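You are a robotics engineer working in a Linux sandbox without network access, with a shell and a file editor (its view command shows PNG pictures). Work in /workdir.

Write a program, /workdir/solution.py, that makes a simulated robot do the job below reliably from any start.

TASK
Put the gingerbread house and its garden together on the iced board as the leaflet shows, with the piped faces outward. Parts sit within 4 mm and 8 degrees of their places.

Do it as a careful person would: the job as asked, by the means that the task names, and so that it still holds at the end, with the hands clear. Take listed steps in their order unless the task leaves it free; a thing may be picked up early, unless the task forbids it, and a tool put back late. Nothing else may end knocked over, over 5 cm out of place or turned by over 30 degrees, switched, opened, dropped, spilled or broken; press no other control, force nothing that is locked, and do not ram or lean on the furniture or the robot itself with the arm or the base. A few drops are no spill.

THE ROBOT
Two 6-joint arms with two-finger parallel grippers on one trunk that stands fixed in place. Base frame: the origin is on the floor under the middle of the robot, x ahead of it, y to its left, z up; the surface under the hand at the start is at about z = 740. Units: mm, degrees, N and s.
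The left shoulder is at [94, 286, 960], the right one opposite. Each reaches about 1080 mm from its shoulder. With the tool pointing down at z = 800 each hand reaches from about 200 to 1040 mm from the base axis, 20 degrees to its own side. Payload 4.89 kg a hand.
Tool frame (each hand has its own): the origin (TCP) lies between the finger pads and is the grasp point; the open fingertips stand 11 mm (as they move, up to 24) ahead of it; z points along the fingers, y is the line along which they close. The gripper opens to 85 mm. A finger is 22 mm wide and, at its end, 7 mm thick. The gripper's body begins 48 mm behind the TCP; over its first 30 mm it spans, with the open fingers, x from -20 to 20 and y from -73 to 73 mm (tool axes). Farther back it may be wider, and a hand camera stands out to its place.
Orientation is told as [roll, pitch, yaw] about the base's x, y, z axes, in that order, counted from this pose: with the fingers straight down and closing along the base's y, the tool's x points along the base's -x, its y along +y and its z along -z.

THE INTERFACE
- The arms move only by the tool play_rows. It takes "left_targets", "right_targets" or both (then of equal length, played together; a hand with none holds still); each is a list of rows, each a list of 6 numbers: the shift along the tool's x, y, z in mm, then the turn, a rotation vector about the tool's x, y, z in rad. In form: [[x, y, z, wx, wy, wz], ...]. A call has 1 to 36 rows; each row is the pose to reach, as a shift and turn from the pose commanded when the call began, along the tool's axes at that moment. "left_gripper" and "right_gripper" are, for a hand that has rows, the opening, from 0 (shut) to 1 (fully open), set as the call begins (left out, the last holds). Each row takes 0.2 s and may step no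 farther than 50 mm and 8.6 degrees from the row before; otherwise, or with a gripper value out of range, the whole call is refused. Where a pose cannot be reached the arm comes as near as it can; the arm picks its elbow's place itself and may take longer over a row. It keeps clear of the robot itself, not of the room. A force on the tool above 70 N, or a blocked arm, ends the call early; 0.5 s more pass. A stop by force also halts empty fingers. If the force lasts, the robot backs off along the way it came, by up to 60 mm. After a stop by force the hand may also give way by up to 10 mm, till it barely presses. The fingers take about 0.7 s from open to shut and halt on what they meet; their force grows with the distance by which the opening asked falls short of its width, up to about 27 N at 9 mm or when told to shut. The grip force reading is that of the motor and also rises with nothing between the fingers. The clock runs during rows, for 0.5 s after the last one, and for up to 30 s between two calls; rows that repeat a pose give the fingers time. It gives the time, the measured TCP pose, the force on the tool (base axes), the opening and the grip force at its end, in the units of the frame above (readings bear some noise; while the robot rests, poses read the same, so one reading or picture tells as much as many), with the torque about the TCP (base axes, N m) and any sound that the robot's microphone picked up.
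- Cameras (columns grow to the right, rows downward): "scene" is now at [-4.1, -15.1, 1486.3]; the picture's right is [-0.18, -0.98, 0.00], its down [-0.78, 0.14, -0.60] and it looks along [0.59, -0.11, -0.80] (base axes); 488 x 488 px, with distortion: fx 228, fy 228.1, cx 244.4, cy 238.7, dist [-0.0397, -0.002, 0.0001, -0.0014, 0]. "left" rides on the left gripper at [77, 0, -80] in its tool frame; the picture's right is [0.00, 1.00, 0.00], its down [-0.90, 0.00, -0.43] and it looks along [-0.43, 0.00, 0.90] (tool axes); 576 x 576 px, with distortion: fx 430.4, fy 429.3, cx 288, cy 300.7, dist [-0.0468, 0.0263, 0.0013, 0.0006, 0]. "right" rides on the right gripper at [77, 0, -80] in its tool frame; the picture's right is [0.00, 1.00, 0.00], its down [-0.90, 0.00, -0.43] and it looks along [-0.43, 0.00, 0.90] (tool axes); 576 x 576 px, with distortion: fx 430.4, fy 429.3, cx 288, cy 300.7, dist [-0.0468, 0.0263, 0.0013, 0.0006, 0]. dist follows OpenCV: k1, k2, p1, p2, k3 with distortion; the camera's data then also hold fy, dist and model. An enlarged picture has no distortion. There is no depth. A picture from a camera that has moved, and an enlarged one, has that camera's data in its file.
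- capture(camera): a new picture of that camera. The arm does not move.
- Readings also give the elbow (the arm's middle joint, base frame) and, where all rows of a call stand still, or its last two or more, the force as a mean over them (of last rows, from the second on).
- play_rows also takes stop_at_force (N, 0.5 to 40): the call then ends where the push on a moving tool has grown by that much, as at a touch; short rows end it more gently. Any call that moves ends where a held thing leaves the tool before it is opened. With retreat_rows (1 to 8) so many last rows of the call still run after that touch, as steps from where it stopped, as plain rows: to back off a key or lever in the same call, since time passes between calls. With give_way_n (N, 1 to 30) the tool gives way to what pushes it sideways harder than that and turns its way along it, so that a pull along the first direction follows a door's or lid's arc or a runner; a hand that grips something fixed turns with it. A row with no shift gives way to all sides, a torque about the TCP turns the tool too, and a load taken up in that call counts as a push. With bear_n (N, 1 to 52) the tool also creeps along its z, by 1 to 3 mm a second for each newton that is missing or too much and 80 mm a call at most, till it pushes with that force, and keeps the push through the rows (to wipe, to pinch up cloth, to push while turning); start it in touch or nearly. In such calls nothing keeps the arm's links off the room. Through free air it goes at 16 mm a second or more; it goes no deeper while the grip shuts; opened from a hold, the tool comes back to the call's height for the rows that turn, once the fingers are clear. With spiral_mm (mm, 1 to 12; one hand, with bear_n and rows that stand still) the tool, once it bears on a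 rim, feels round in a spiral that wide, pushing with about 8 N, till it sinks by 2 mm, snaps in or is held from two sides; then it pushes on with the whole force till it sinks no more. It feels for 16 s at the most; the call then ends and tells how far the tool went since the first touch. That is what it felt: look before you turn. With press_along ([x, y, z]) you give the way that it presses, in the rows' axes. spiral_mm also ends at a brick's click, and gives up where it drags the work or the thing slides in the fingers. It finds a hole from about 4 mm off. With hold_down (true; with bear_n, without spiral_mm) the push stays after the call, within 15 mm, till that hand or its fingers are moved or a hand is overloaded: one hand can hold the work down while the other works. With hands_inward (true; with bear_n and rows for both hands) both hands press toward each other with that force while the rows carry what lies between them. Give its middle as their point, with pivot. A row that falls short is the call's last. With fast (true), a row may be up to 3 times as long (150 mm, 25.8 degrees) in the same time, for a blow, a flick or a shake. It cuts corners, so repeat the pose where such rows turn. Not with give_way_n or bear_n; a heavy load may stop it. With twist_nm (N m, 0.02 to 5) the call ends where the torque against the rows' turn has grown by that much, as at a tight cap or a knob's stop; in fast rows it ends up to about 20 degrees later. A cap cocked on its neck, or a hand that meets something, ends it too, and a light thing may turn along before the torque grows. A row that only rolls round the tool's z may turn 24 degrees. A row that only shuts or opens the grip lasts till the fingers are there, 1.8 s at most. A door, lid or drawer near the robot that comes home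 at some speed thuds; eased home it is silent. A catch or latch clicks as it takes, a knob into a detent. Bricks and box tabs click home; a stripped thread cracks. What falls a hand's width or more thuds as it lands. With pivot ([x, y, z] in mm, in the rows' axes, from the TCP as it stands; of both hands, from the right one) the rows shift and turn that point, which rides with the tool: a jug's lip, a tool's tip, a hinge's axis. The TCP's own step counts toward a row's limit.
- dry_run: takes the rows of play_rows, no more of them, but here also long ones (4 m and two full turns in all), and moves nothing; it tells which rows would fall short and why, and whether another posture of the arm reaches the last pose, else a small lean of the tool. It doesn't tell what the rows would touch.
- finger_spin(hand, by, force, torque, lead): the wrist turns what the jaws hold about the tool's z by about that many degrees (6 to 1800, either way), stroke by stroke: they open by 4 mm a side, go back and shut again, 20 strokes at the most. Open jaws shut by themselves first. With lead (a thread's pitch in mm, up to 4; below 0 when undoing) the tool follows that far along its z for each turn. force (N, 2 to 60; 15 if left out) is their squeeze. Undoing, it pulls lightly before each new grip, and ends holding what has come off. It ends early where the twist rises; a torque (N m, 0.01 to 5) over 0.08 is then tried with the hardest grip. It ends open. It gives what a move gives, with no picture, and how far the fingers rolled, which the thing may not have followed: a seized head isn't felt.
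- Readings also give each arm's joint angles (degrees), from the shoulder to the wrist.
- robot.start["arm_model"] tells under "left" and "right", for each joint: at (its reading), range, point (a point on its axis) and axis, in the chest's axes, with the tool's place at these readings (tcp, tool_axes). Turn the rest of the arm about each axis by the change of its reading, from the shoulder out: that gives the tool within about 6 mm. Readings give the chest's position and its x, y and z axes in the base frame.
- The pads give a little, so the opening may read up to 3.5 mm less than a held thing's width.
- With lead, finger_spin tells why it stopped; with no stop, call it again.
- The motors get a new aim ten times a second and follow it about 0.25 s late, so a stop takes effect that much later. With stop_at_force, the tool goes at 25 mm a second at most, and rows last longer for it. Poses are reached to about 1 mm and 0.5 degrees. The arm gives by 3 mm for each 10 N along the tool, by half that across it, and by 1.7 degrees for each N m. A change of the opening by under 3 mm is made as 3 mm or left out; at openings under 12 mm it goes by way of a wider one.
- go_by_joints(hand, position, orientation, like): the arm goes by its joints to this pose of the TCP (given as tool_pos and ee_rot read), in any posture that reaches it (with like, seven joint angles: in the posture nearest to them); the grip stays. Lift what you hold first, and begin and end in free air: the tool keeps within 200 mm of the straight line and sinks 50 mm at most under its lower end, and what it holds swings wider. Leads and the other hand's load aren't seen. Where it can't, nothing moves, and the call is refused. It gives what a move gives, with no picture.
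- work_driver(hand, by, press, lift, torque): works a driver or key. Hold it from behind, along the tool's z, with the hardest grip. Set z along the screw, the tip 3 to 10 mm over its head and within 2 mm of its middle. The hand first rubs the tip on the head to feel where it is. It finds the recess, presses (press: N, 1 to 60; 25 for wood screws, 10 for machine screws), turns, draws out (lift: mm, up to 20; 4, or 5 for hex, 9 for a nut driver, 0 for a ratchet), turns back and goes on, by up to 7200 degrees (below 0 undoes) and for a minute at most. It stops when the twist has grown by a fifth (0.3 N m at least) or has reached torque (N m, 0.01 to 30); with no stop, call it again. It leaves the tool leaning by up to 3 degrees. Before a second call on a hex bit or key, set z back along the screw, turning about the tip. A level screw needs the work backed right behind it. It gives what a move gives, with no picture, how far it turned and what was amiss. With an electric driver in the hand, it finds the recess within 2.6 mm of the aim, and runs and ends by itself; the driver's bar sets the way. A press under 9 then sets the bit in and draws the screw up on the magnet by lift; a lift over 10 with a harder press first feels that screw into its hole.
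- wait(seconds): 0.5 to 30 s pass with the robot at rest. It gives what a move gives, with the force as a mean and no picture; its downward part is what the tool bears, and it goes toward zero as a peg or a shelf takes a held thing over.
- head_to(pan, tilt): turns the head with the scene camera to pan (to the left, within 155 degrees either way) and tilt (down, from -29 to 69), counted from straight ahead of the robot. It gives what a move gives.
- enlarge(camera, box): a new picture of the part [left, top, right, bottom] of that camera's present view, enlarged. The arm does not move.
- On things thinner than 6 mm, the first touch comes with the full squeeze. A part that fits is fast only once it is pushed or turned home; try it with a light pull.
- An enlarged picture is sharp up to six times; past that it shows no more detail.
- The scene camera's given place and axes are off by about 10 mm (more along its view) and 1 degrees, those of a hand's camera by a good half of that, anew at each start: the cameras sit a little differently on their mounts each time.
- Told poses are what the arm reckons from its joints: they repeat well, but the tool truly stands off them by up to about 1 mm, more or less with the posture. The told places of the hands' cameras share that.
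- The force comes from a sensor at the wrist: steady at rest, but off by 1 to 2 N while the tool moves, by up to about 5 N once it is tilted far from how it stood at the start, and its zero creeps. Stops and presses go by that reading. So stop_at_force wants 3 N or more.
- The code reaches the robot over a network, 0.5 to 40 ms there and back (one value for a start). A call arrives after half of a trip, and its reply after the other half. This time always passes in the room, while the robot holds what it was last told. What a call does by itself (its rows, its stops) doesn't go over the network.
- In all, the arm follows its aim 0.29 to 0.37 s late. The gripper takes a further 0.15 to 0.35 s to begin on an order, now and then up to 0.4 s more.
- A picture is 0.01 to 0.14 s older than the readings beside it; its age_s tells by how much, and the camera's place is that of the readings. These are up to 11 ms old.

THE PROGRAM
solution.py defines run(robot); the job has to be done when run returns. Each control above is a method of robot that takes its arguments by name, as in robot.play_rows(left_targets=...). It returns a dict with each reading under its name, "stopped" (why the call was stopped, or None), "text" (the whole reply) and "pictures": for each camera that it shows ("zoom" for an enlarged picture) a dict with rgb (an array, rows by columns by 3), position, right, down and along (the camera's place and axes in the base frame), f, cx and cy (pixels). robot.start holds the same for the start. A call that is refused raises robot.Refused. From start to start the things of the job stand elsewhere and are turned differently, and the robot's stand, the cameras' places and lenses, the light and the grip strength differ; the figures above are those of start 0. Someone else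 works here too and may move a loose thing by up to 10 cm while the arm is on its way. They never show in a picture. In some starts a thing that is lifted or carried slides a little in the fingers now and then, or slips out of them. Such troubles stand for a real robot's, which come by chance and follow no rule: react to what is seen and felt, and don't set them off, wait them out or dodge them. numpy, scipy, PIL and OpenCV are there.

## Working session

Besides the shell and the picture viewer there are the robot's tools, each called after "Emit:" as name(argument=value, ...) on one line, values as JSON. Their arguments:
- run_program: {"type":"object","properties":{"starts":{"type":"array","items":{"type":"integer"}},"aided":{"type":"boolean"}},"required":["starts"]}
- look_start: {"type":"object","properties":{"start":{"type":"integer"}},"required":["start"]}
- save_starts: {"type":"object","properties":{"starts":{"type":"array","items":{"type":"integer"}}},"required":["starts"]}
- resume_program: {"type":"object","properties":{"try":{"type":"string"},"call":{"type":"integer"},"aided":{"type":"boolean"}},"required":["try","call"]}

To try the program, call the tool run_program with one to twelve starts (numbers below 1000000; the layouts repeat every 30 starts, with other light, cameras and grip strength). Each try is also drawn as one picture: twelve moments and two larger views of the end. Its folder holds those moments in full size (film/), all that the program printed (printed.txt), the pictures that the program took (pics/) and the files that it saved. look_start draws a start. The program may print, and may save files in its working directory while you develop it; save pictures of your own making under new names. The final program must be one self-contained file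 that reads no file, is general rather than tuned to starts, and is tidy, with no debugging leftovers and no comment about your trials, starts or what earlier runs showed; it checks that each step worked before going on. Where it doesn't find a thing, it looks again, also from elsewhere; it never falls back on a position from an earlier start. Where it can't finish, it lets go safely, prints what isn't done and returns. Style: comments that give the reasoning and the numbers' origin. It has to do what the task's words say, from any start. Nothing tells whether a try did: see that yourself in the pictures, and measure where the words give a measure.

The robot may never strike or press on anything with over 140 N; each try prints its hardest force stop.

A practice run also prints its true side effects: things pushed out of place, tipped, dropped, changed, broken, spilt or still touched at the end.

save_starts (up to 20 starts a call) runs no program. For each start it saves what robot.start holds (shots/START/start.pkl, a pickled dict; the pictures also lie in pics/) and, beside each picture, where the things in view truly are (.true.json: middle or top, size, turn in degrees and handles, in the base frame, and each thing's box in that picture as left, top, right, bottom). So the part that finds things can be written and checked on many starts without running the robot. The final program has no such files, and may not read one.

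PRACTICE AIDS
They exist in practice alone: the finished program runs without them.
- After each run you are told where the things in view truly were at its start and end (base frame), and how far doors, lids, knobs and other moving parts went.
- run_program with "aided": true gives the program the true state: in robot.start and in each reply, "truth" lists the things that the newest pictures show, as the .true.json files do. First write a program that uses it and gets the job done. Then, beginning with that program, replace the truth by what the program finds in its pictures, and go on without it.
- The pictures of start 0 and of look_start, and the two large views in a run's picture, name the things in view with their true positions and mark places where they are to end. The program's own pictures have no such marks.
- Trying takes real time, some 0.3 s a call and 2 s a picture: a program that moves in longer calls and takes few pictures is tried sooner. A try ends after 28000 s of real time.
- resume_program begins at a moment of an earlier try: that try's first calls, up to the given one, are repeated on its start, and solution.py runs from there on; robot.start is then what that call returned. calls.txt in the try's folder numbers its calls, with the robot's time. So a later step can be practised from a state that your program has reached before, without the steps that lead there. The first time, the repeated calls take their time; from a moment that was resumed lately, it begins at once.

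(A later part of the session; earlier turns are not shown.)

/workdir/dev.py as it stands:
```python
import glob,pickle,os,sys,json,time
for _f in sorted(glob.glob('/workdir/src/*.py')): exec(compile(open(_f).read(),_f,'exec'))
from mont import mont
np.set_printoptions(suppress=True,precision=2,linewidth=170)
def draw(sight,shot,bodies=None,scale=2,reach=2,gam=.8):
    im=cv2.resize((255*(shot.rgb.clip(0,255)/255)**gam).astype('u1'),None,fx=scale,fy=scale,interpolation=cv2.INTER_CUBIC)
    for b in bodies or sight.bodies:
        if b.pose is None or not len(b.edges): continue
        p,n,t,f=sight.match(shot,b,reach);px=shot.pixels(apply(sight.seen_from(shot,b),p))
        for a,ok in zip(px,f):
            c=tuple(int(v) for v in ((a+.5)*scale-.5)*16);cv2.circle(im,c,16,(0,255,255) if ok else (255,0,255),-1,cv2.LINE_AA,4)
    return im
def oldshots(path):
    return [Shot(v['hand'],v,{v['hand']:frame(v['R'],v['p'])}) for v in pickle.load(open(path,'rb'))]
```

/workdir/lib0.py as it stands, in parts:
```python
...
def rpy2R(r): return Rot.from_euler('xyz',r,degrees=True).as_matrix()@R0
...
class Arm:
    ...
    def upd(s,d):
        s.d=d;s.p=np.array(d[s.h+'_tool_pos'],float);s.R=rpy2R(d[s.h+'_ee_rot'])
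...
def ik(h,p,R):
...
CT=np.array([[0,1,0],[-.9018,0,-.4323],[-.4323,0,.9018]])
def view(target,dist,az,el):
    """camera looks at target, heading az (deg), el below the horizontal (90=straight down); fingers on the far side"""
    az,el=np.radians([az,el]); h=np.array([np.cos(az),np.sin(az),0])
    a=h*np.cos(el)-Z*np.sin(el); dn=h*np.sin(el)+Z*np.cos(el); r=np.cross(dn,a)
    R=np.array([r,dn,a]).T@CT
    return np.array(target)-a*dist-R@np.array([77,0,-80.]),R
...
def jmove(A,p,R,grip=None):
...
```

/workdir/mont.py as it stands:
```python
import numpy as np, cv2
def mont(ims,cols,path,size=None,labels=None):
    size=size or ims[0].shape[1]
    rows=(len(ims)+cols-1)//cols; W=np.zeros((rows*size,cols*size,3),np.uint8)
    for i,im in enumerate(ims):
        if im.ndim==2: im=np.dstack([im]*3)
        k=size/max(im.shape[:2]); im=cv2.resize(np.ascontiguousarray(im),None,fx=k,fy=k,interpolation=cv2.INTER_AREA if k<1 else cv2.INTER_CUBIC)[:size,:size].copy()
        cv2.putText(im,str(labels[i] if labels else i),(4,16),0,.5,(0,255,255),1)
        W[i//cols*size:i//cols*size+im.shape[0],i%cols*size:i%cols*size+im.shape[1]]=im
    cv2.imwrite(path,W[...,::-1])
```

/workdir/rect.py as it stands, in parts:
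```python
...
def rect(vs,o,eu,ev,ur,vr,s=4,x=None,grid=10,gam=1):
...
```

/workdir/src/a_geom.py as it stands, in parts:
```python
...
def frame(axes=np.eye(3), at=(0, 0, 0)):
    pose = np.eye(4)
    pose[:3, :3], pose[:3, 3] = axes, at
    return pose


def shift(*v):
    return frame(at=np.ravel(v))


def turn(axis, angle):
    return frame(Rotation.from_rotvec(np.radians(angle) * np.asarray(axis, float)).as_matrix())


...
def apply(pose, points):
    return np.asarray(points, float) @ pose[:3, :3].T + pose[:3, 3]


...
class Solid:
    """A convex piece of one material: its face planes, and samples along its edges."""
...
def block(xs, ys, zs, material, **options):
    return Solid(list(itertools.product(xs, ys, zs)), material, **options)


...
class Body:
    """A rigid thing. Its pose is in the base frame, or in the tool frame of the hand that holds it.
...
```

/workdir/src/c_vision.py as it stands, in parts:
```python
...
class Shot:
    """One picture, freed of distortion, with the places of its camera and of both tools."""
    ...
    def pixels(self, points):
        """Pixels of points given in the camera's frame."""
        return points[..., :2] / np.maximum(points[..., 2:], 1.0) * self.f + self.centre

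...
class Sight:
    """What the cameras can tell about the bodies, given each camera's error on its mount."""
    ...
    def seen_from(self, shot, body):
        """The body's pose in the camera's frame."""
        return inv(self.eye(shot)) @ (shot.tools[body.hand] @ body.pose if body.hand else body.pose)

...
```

```bash
cd /workdir; cat lib0.py > solution.py; cat >> solution.py <<'E'
def run(robot):
    Ar={h:Arm(robot,h) for h in('left','right')};L=Ar['left'];A=Ar['right']
    out=[]
    def snap(h,tag,box=None):
        d=robot.capture(camera=h) if box is None else robot.enlarge(camera=h,box=box)
        for a in Ar.values(): a.upd(d)
        P=dict(list(d['pictures'].values())[0]);P.update(tag=tag,hand=h,p=Ar[h].p,R=Ar[h].R,tools={k:(a.p,a.R) for k,a in Ar.items()},zoom=box is not None,w=d['right_gripper_width'],truth=d.get('truth'))
        out.append(P);pickle.dump(out,open('views.pkl','wb'))
    def show(t,d): print(t,d['t'],d['right_tool_pos'],d['right_ee_rot'],'F',d['right_ft_force'],d['right_torque'],'w',d['right_gripper_width'],d['right_grip_force'],d['stopped'])
    def settle():
        d=robot.wait(seconds=.5);A.upd(d);L.upd(d);return d
    def grip(w,n=5):
        d=robot.play_rows(right_targets=[[0]*6]*n,right_gripper=w/85);A.upd(d);show('grip %g'%w,d)
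    def lin(p,R=None,step=20,**k):
        R=A.R if R is None else R
        dp=A.R.T@(p-A.p); w=Rot.from_matrix(A.R.T@R).as_rotvec();n=max(1,int(np.ceil(np.linalg.norm(dp)/step)))
        d=robot.play_rows(right_targets=[list(dp*i/n)+list(w*i/n) for i in range(1,n+1)],**k);A.upd(d);show('lin %s'%p.round(1),d);show('  settled',settle());return d
    show('j',jmove(A,np.array([620,-60,1130.]),rpy2R([0,0,90])));show('s',settle());show('s',settle())
    p,R=view([620,-60,1190],330,-90,15);print(ik('left',p,R));jmove(L,np.array([460,383,1150.]),L.R);jmove(L,p,R);settle()
    for w in(85,30,15,0):
        grip(w);snap('left',w)
        if w in(15,0):snap('left',w,[190,290,390,490])
        snap('right',w)
    jmove(A,np.array([620,-60,1130.]),rpy2R([0,0,0]));settle()
    for w in(0,85): grip(w);snap('left',w)
    grip(25)
    jmove(L,np.array([460,383,1150.]),rpy2R([0,0,0]))
    R=rpy2R([0,0,114-180]);c=np.array([814,-331,800.])
    jmove(A,np.array([720,-200,1050.]),R);jmove(A,c+Z*100,R);settle();lin(c+Z*60,R);snap('right','hover');lin(c,R);grip(0);snap('right','held');lin(c+Z*130,R);snap('right','lifted')
    ex,ey=np.array([np.cos(np.radians(100.8)),np.sin(np.radians(100.8)),0]),np.array([-np.sin(np.radians(100.8)),np.cos(np.radians(100.8)),0])
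    R=rpy2R([0,0,114-180+(100.8+90-114)-360]);t=np.array([709.8,-69.4,804])+ex*40+ey*30
    jmove(A,t+Z*100,R);settle();lin(t+Z*25,R);lin(t+Z*25,R);snap('right','over');snap('right','over',[168,250,408,490])
    d=lin(t-Z*5,R,step=3,stop_at_force=4);print(d['text'][:400]);snap('right','in')
    grip(20);lin(A.p+Z*100);grip(85);snap('right','after')
    print([t for t in out[-1]['truth'] if 'wall' in t['name'] or 'iced' in t['name']])
E
```

```text
(no output)
```

Emit:
run_program(starts=[0], aided=true)

```text
start 0: the program crashed; ended at 14 s after 8 calls; force stops 0; side effects: none; picture: runs/008_start0/film.png
truly, at the start (base frame, mm): iced cake board middle [709.0, -69.0, 755.0], turned 101.0 degrees; gingerbread wall middle [814.0, -331.0, 785.0], turned 114.0 degrees; door gable middle [704.0, -379.0, 812.0], turned 114.0 degrees; gingerbread roof middle [659.0, 254.0, 797.0], turned 91.0 degrees; gingerbread wall middle [759.0, -355.0, 785.0], turned 114.0 degrees; window gable middle [649.0, -403.0, 812.0], turned 114.0 degrees; gingerbread roof middle [599.0, 253.0, 797.0], turned 91.0 degrees; tall tree biscuit middle [721.0, 185.0, 794.0], turned 91.0 degrees; short tree biscuit middle [718.0, 325.0, 780.0], turned 91.0 degrees; red lollipop middle [533.0, 270.0, 748.0], turned 9.0 degrees; yellow lollipop middle [899.0, 149.0, 748.0], turned -58.0 degrees; candy stick middle [834.0, 257.0, 765.0], turned 91.0 degrees; leaflet middle [392.0, -126.0, 873.0], turned 94.0 degrees; biscuit rack middle [732.0, -367.0, 751.0], turned 114.0 degrees; biscuit rack middle [719.0, 255.0, 752.0], turned 91.0 degrees
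truly, at the end (base frame, mm): iced cake board middle [709.0, -69.0, 755.0], turned 101.0 degrees; gingerbread wall middle [814.0, -331.0, 785.0], turned 114.0 degrees; door gable middle [704.0, -379.0, 812.0], turned 114.0 degrees; gingerbread roof middle [659.0, 254.0, 797.0], turned 91.0 degrees; gingerbread wall middle [759.0, -355.0, 785.0], turned 114.0 degrees; window gable middle [649.0, -403.0, 812.0], turned 114.0 degrees; gingerbread roof middle [599.0, 253.0, 797.0], turned 91.0 degrees; tall tree biscuit middle [721.0, 185.0, 794.0], turned 91.0 degrees; short tree biscuit middle [718.0, 325.0, 780.0], turned 91.0 degrees; gingerbread fence middle [719.0, 255.0, 768.0], turned 91.0 degrees; red lollipop middle [533.0, 270.0, 748.0], turned 9.0 degrees; yellow lollipop middle [899.0, 149.0, 748.0], turned -58.0 degrees; candy stick middle [834.0, 257.0, 765.0], turned 91.0 degrees; leaflet middle [392.0, -126.0, 873.0], turned 94.0 degrees
j 3.8 [620.4, -60.3, 1130.3] [0.0, 0.0, 90.1] F [0.1, 0.2, -1.4] [-0.03, 0.01, 0.0] w 85.2 0.1 None
s 4.8 [620.3, -60.4, 1130.3] [0.0, 0.0, 90.0] F [-0.1, 0.3, -1.2] [-0.04, -0.03, -0.01] w 85.2 0.0 None
s 5.8 [620.3, -60.4, 1130.3] [0.0, 0.0, 90.0] F [0.0, 0.3, -1.4] [-0.05, 0.0, 0.0] w 85.2 0.0 None
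[ -4.7    8.86   0.    71.02  74.41  40.83 -97.2 ]
grip 85 13.6 [620.3, -60.5, 1130.3] [0.0, 0.0, 90.0] F [0.0, 0.7, -1.2] [-0.1, -0.01, -0.01] w 85.2 0.0 None
Traceback (most recent call last):
  File "solution.py", line 93, in run
    grip(w);snap('left',w)
            ~~~~^^^^^^^^^^
  File "solution.py", line 78, in snap
    for a in Ar.values(): a.upd(d)
                          ~~~~~^^^
  File "solution.py", line 10, in upd
    s.d=d;s.p=np.array(d[s.h+'_tool_pos'],float);s.R=rpy2R(d[s.h+'_ee_rot'])
                       ~^^^^^^^^^^^^^^^^^
KeyError: 'left_tool_pos'
```

```bash
cd /workdir; python3 - <<'E'
s=open('solution.py').read()
s=s.replace("        for a in Ar.values(): a.upd(d)\n","        if not out: print(d.keys(),d['text'])\n").replace("w=d['right_gripper_width']","w=A.d['right_gripper_width']")
open('solution.py','w').write(s)
E
```

```text
(no output)
```

Emit:
run_program(starts=[0], aided=true)

```text
start 0: the program ran to its end; ended at 69 s after 57 calls; force stops 0; side effects: none; picture: runs/009_start0/film.png
truly, at the start (base frame, mm): iced cake board middle [709.0, -69.0, 755.0], turned 101.0 degrees; gingerbread wall middle [814.0, -331.0, 785.0], turned 114.0 degrees; door gable middle [704.0, -379.0, 812.0], turned 114.0 degrees; gingerbread roof middle [659.0, 254.0, 797.0], turned 91.0 degrees; gingerbread wall middle [759.0, -355.0, 785.0], turned 114.0 degrees; window gable middle [649.0, -403.0, 812.0], turned 114.0 degrees; gingerbread roof middle [599.0, 253.0, 797.0], turned 91.0 degrees; tall tree biscuit middle [721.0, 185.0, 794.0], turned 91.0 degrees; short tree biscuit middle [718.0, 325.0, 780.0], turned 91.0 degrees; red lollipop middle [533.0, 270.0, 748.0], turned 9.0 degrees; yellow lollipop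 middle [899.0, 149.0, 748.0], turned -58.0 degrees; candy stick middle [834.0, 257.0, 765.0], turned 91.0 degrees; leaflet middle [392.0, -126.0, 873.0], turned 94.0 degrees; biscuit rack middle [732.0, -367.0, 751.0], turned 114.0 degrees; biscuit rack middle [719.0, 255.0, 752.0], turned 91.0 degrees
truly, at the end (base frame, mm): iced cake board middle [709.0, -69.0, 755.0], turned 101.0 degrees; gingerbread wall middle [672.0, -35.0, 791.0], turned -169.0 degrees; door gable middle [704.0, -379.0, 812.0], turned 114.0 degrees; gingerbread roof middle [659.0, 254.0, 797.0], turned 91.0 degrees; gingerbread wall middle [759.0, -355.0, 785.0], turned 114.0 degrees; window gable middle [649.0, -403.0, 812.0], turned 114.0 degrees; gingerbread roof middle [599.0, 253.0, 797.0], turned 91.0 degrees; tall tree biscuit middle [721.0, 185.0, 794.0], turned 91.0 degrees; red lollipop middle [533.0, 270.0, 748.0], turned 9.0 degrees; yellow lollipop middle [899.0, 149.0, 748.0], turned -58.0 degrees; candy stick middle [834.0, 257.0, 765.0], turned 91.0 degrees; leaflet middle [392.0, -126.0, 873.0], turned 94.0 degrees; biscuit rack middle [719.0, 255.0, 752.0], turned 91.0 degrees; biscuit rack middle [732.0, -367.0, 751.0], turned 114.0 degrees
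e
grip 0 47.8 [814.1, -330.5, 800.7] [0.1, 0.0, -66.1] F [-0.1, 0.3, -0.8] [-0.04, -0.04, -0.02] w 6.5 26.6 None
lin [ 814. -331.  930.] 49.8 [813.9, -331.4, 929.5] [-0.1, 0.2, -66.0] F [0.7, 0.4, -1.0] [-0.06, 0.11, -0.03] w 6.5 26.4 None
  settled 50.8 [813.9, -331.4, 929.2] [-0.1, 0.2, -66.1] F [0.5, 0.6, -1.1] [-0.09, 0.08, -0.02] w 6.5 26.3 None
lin [672.8 -35.7 829. ] 56.2 [672.5, -36.3, 828.7] [-0.2, 0.1, 10.9] F [0.5, 0.6, -0.8] [-0.09, 0.07, 0.0] w 6.5 26.3 None
  settled 57.2 [672.6, -36.5, 828.8] [-0.2, 0.1, 10.9] F [0.9, 0.1, -1.1] [-0.02, 0.13, 0.0] w 6.5 26.3 None
lin [672.8 -35.7 829. ] 58.0 [672.8, -35.7, 828.4] [-0.2, 0.1, 10.9] F [0.6, 0.8, -0.9] [-0.11, 0.07, 0.0] w 6.5 26.0 None
  settled 59.0 [672.9, -35.7, 828.5] [-0.2, 0.1, 10.9] F [0.9, 0.6, -1.0] [-0.09, 0.12, 0.0] w 6.5 26.3 None
lin [672.8 -35.7 799. ] 61.1 [672.9, -35.5, 811.9] [-0.2, 0.2, 10.9] F [-0.7, 0.5, -0.9] [-0.1, 0.0, 0.0] w 6.5 26.1 stopped in row 8 (right hand): the force on the tool changed by as much as was asked; the commanded pose now lies on the row's line, as far along as the tool got
  settled 62.1 [672.8, -35.6, 811.8] [0.3, 0.0, 10.9] F [-0.3, 0.4, -0.7] [-0.08, 0.02, -0.01] w 6.5 26.6 None
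t: 61.1
left_tool_pos: [460.6, 383.4, 1149.9]
left_ee_rot: [0.0, -0.3, -0.2]
left_ft_force: [0.5, 0.2, 0.5]
left_torque: [-0.03, 0.07, 0.0]
left_gripper_width: 85.2
left_grip_force: 0.0
left_joint angles: [-14.3, -15.5, 0.0, 102.3, 87.1, 89.9, -14.5]
left_elbow: [-47.9, 385.0, 1370.0]
right_tool_pos: [672.9, -35.5, 811.9]
right_ee_rot: [-0.2, 0.2, 10.9]
right_ft_force: [-0.7, 0.5, -0.9]
right_torq
grip 20 64.1 [672.7, -35.6, 811.8] [0.3, 0.0, 10.9] F [-0.1, 0.5, -0.3] [-0.08, -0.01, 0.0] w 20.0 0.0 None
lin [672.7 -35.6 911.8] 65.7 [673.1, -35.4, 912.4] [0.3, 0.0, 10.9] F [0.3, 0.8, -0.8] [-0.13, 0.04, -0.01] w 20.0 0.0 None
  settled 66.7 [673.1, -35.3, 912.2] [0.3, 0.0, 10.9] F [0.6, 0.9, -1.1] [-0.13, 0.07, -0.02] w 20.0 0.1 None
grip 85 69.3 [673.1, -35.3, 912.2] [0.3, 0.0, 10.9] F [0.8, 0.6, -0.8] [-0.09, 0.11, -0.01] w 84.8 0.0 None
[{'name': 'iced cake board', 'centre': [709.0, -69.0, 755.0], 'size': [260.0, 210.0, 30.0], 'yaw': 101.0, 'tilt': 0, 'foot_top_z': [740.0, 770.0]}, {'name': 'gingerbread wall', 'centre': [672.0, -35.0, 791.0], 'size': [120.0, 7.0, 70.0], 'yaw': -169.0, 'tilt': 0, 'foot_top_z': [756.0, 826.0]}, {'name': 'gingerbread wall', 'centre': [759.0, -355.0, 785.0], 'size': [120.0, 7.0, 70.0], 'yaw': 114.0, 'tilt': 0, 'foot_top_z': [750.0, 820.0]}]
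```

```bash
cd /workdir; head -30 runs/009_start0/printed.txt | cut -c1-170; python3 -c "
from dev import *
V=pickle.load(open('runs/009_start0/views.pkl','rb'))
print([(i,v['hand'],v['tag'],v['w']) for i,v in enumerate(V)])
I=[0,2,5,8,10,11,12,13,15,16,17,18]
mont([(255*(V[i]['rgb']/255)**.6).astype('u1') for i in I],4,'pics/a.png',480,labels=I)
"
```

```text
j 3.8 [619.9, -60.0, 1130.1] [-0.1, 0.1, 89.9] F [0.1, 0.6, -1.4] [-0.08, -0.01, -0.01] w 85.2 0.1 None
s 4.8 [619.8, -60.0, 1130.1] [-0.1, 0.1, 89.9] F [-0.1, 0.3, -1.2] [-0.04, -0.02, -0.01] w 85.2 0.0 None
s 5.8 [619.9, -60.0, 1130.0] [-0.1, 0.1, 89.9] F [0.1, 0.3, -1.3] [-0.05, 0.01, 0.0] w 85.2 0.0 None
[ -4.7    8.86   0.    71.02  74.41  40.83 -97.2 ]
grip 85 13.6 [619.9, -60.0, 1130.0] [-0.1, 0.1, 89.9] F [0.4, 0.5, -0.8] [-0.08, 0.07, 0.0] w 85.2 0.0 None
dict_keys(['stopped', 'text', 'taken', 'truth', 'pictures']) taken
grip 30 16.0 [619.9, -60.0, 1130.1] [-0.1, 0.1, 89.9] F [0.3, 0.7, -0.8] [-0.11, 0.05, -0.01] w 30.0 0.1 None
grip 15 18.0 [619.9, -60.0, 1130.0] [-0.1, 0.1, 89.9] F [0.3, 0.3, -1.1] [-0.05, 0.06, 0.0] w 15.2 0.0 None
grip 0 20.0 [619.9, -60.0, 1130.0] [-0.1, 0.1, 89.9] F [0.1, 0.3, -0.6] [-0.05, 0.02, 0.0] w 0.0 20.2 None
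grip 0 26.5 [620.0, -60.3, 1130.4] [0.2, -0.1, 0.1] F [0.4, -0.1, 0.0] [0.02, 0.05, 0.0] w 0.0 20.6 None
grip 85 29.1 [620.0, -60.3, 1130.4] [0.2, -0.1, 0.1] F [0.8, 0.1, 0.0] [-0.02, 0.1, -0.01] w 85.2 0.0 None
grip 25 31.7 [620.0, -60.3, 1130.4] [0.2, -0.1, 0.1] F [0.6, 0.0, 0.0] [-0.02, 0.09, -0.01] w 25.5 0.1 None
lin [ 814. -331.  860.] 42.4 [814.1, -330.9, 859.9] [-0.2, -0.4, -65.6] F [0.6, 0.2, 0.0] [-0.03, 0.09, 0.01] w 25.5 0.1 None
  settled 43.4 [813.9, -330.8, 859.9] [-0.2, -0.4, -65.6] F [0.4, 0.6, 0.0] [-0.09, 0.07, 0.0] w 25.5 0.2 None
lin [ 814. -331.  800.] 44.6 [814.3, -330.4, 800.7] [0.1, 0.0, -66.1] F [-0.1, 0.5, -0.5] [-0.07, -0.02, 0.0] w 25.5 0.0 None
  settled 45.6 [814.1, -330.5, 800.7] [0.1, 0.0, -66.1] F [-0.5, 0.3, -0.6] [-0.04, -0.07, 0.0] w 25.5 0.1 None
grip 0 47.8 [814.1, -330.5, 800.7] [0.1, 0.0, -66.1] F [-0.1, 0.3, -0.8] [-0.04, -0.04, -0.02] w 6.5 26.6 None
lin [ 814. -331.  930.] 49.8 [813.9, -331.4, 929.5] [-0.1, 0.2, -66.0] F [0.7, 0.4, -1.0] [-0.06, 0.11, -0.03] w 6.5 26.4 None
  settled 50.8 [813.9, -331.4, 929.2] [-0.1, 0.2, -66.1] F [0.5, 0.6, -1.1] [-0.09, 0.08, -0.02] w 6.5 26.3 None
lin [672.8 -35.7 829. ] 56.2 [672.5, -36.3, 828.7] [-0.2, 0.1, 10.9] F [0.5, 0.6, -0.8] [-0.09, 0.07, 0.0] w 6.5 26.3 None
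  settled 57.2 [672.6, -36.5, 828.8] [-0.2, 0.1, 10.9] F [0.9, 0.1, -1.1] [-0.02, 0.13, 0.0] w 6.5 26.3 None
lin [672.8 -35.7 829. ] 58.0 [672.8, -35.7, 828.4] [-0.2, 0.1, 10.9] F [0.6, 0.8, -0.9] [-0.11, 0.07, 0.0] w 6.5 26.0 None
  settled 59.0 [672.9, -35.7, 828.5] [-0.2, 0.1, 10.9] F [0.9, 0.6, -1.0] [-0.09, 0.12, 0.0] w 6.5 26.3 None
lin [672.8 -35.7 799. ] 61.1 [672.9, -35.5, 811.9] [-0.2, 0.2, 10.9] F [-0.7, 0.5, -0.9] [-0.1, 0.0, 0.0] w 6.5 26.1 stopped in row 8 (right hand): the force on the tool 
  settled 62.1 [672.8, -35.6, 811.8] [0.3, 0.0, 10.9] F [-0.3, 0.4, -0.7] [-0.08, 0.02, -0.01] w 6.5 26.6 None
t: 61.1
left_tool_pos: [460.6, 383.4, 1149.9]
left_ee_rot: [0.0, -0.3, -0.2]
left_ft_force: [0.5, 0.2, 0.5]
left_torque: [-0.03, 0.07, 0.0]
[(0, 'left', 85, 85.2), (1, 'right', 85, 85.2), (2, 'left', 30, 30.0), (3, 'right', 30, 30.0), (4, 'left', 15, 15.2), (5, 'left', 15, 15.2), (6, 'right', 15, 15.2), (7, 'left', 0, 0.0), (8, 'left', 0, 0.0), (9, 'right', 0, 0.0), (10, 'left', 0, 0.0), (11, 'left', 85, 85.2), (12, 'right', 'hover', 25.5), (13, 'right', 'held', 6.5), (14, 'right', 'lifted', 6.5), (15, 'right', 'over', 6.5), (16, 'right', 'over', 6.5), (17, 'right', 'in', 6.5), (18, 'right', 'after', 84.8)]
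```

View /workdir/pics/a.png

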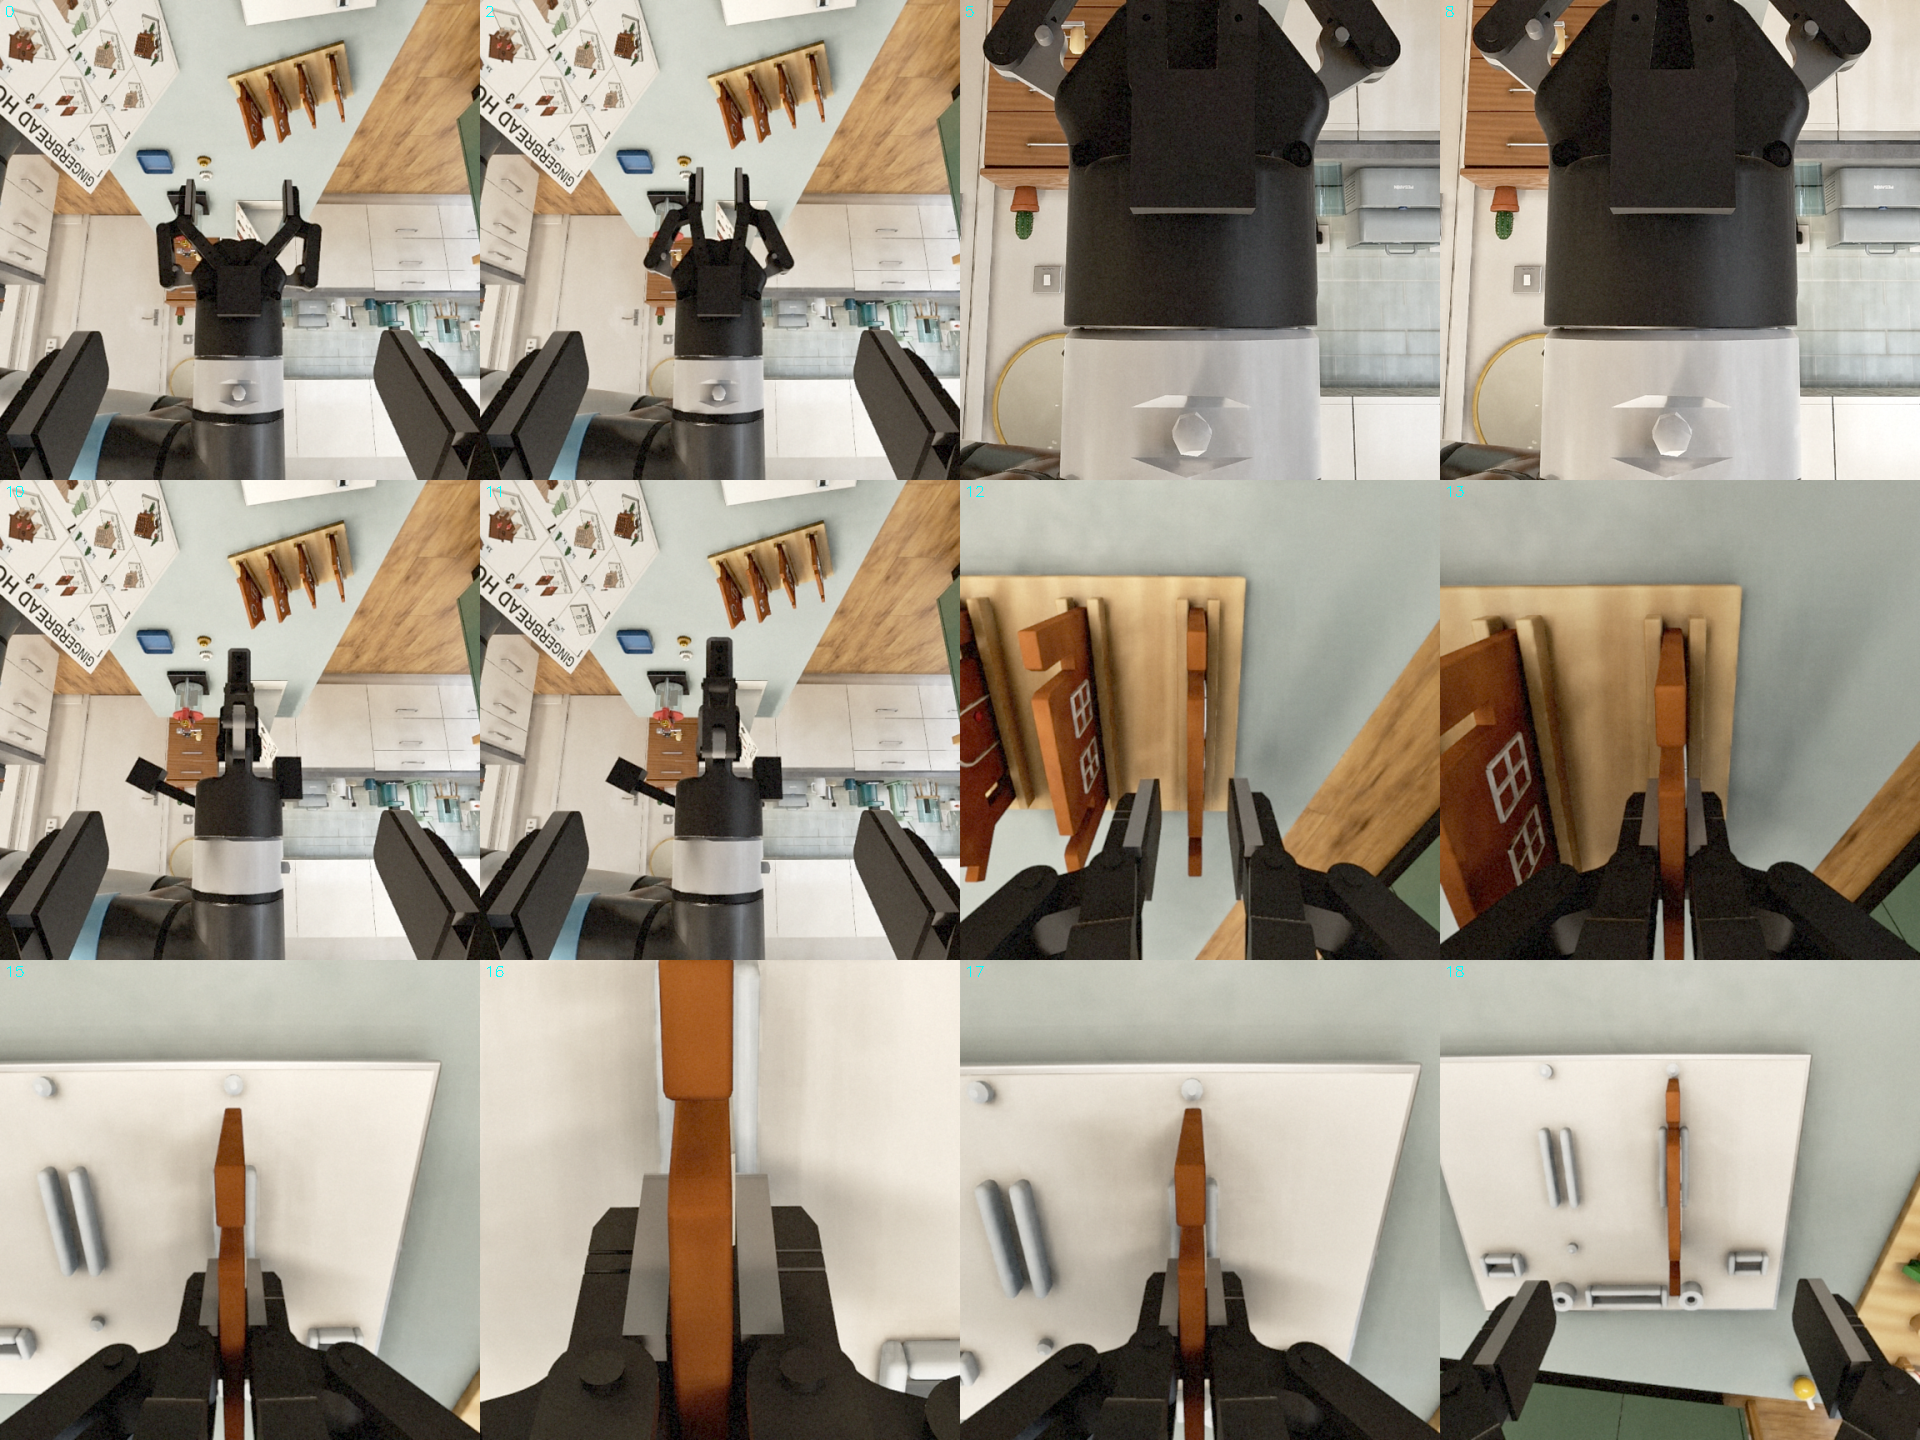

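```bash
cd /workdir; python3 -c "
from rect import *
V=pickle.load(open('runs/009_start0/views.pkl','rb'))
o=[]
for i,axn in((0,1),(2,1),(7,1),(10,0)):
    p,R=V[i]['tools']['right']
    o.append(rect([V[i]],p,R[:,axn],R[:,2],(-80,80) if axn else (-70,120),(-190,40),2.8,gam=.5))
cv2.imwrite('pics/a.png',np.hstack(o)[...,::-1])
for i in (1,3,12,15):
    v=V[i];C=np.array([v['right'],v['down'],v['along']]).T
    print(v['R'].T@(v['position']-v['p']),Rot.from_matrix(CT@v['R'].T@C).as_rotvec(degrees=True))
"
```

```text
[ 77.14  -0.47 -79.06] [ 0.03 -0.05 -0.03]
[ 77.14  -0.47 -78.96] [ 0.03 -0.05 -0.03]
[ 76.58   0.12 -78.94] [0.13 0.15 0.01]
[ 76.65   0.1  -79.17] [-0.01  0.04 -0.01]
```

View /workdir/pics/a.png

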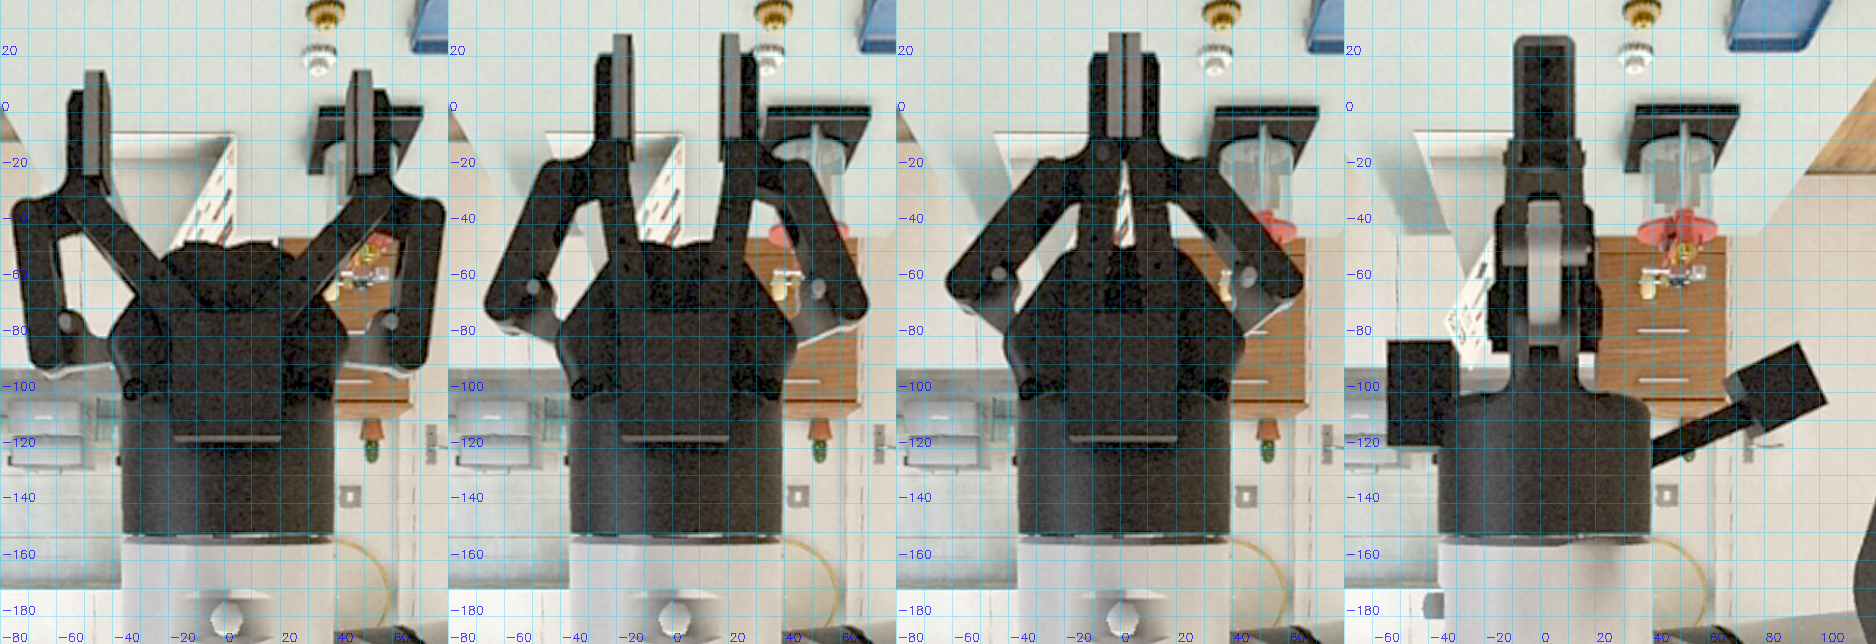

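```bash
cd /workdir; cat > leaf.py <<'E'
from dev import *
def truth(s):
    T={}
    for c in('scene','left','right'):
        for t in json.load(open(f'/workdir/shots/{s}/pics/000_{c}.true.json'))['things']: T[t['name'],tuple(t['centre'])]=t
    return list(T.values())
def startshots(s):
    d=pickle.load(open(f'/workdir/shots/{s}/start.pkl','rb'))
    tools={h:frame(Rotation.from_euler('xyz',d[h+'_ee_rot'],degrees=True).as_matrix()@np.diag([-1.,1,-1]),d[h+'_tool_pos']) for h in('left','right')}
    return {c:Shot(c,p,tools) for c,p in d['pictures'].items()}
def wire(S,shot,bodies,box,k):
    im=cv2.resize(shot.rgb.clip(0,255).astype('u1')[box[1]:box[3],box[0]:box[2]],None,fx=k,fy=k,interpolation=cv2.INTER_CUBIC)
    for b in bodies:
        for a in shot.pixels(apply(S.seen_from(shot,b),b.edges[:,0])):
            cv2.circle(im,tuple(int(v) for v in((a-box[:2]+.5)*k-.5)),1,(255,0,255),-1)
    return im
if __name__=='__main__':
    ims=[];S=Sight()
    for s in(0,2,18,10):
        t=[t for t in truth(s) if t['name']=='leaflet'];t=t[0] if t else dict(centre=[980,-53,873],yaw=-141)
        b=Body('l',[Solid([(x,y+d,z) for x in(-210,210) for y,z in((-96,0),(20,265)) for d in(0,3)],'p',8),block((-210,210),(-96,96),(0,2),'p',spacing=8)]+[Solid([(x+d,y,z) for d in(-1,1) for y,z in((-90,2),(90,2),(0,212))],'p',8) for x in(-140,140)],pose=shift(*t['centre'][:2],740)@turn(Z,t['yaw']))
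        sh=startshots(s)['scene'];c=sh.pixels(apply(S.seen_from(sh,b),b.middle)).astype(int)
        ims.append(wire(S,sh,[b],np.r_[c-95,c+95],2.5))
    mont(ims,4,'pics/a.png')
    for s in range(30):
        T=truth(s);print(s,sorted(set((t['yaw']) for t in T if 'wall' in t['name'] or 'gable' in t['name'])),sorted(set(t['yaw'] for t in T if any(k in t['name'] for k in('roof','tree','fence','candy')))),end='; ')
E
python3 leaf.py
```

```text
0 [114.0] [91.0]; 1 [80.0] [89.0]; 2 [61.0] [79.0]; 3 [91.0] [89.0]; 4 [98.0] [99.0]; 5 [84.0] [101.0]; 6 [94.0] [91.0]; 7 [103.0] [78.0]; 8 [111.0] [88.0]; 9 [96.0] [82.0]; 10 [-157.0] [-135.0]; 11 [66.0] [86.0]; 12 [102.0] [88.0]; 13 [77.0] [96.0]; 14 [87.0] [93.0]; 15 [69.0] [95.0]; 16 [112.0] [98.0]; 17 [85.0] [98.0]; 18 [53.0] [88.0]; 19 [119.0] [85.0]; 20 [84.0] [90.0]; 21 [85.0] [90.0]; 22 [90.0] [101.0]; 23 [99.0] [89.0]; 24 [92.0] [89.0]; 25 [95.0] [82.0]; 26 [53.0] [95.0]; 27 [100.0] [92.0]; 28 [106.0] [88.0]; 29 [74.0] [83.0]; 
```

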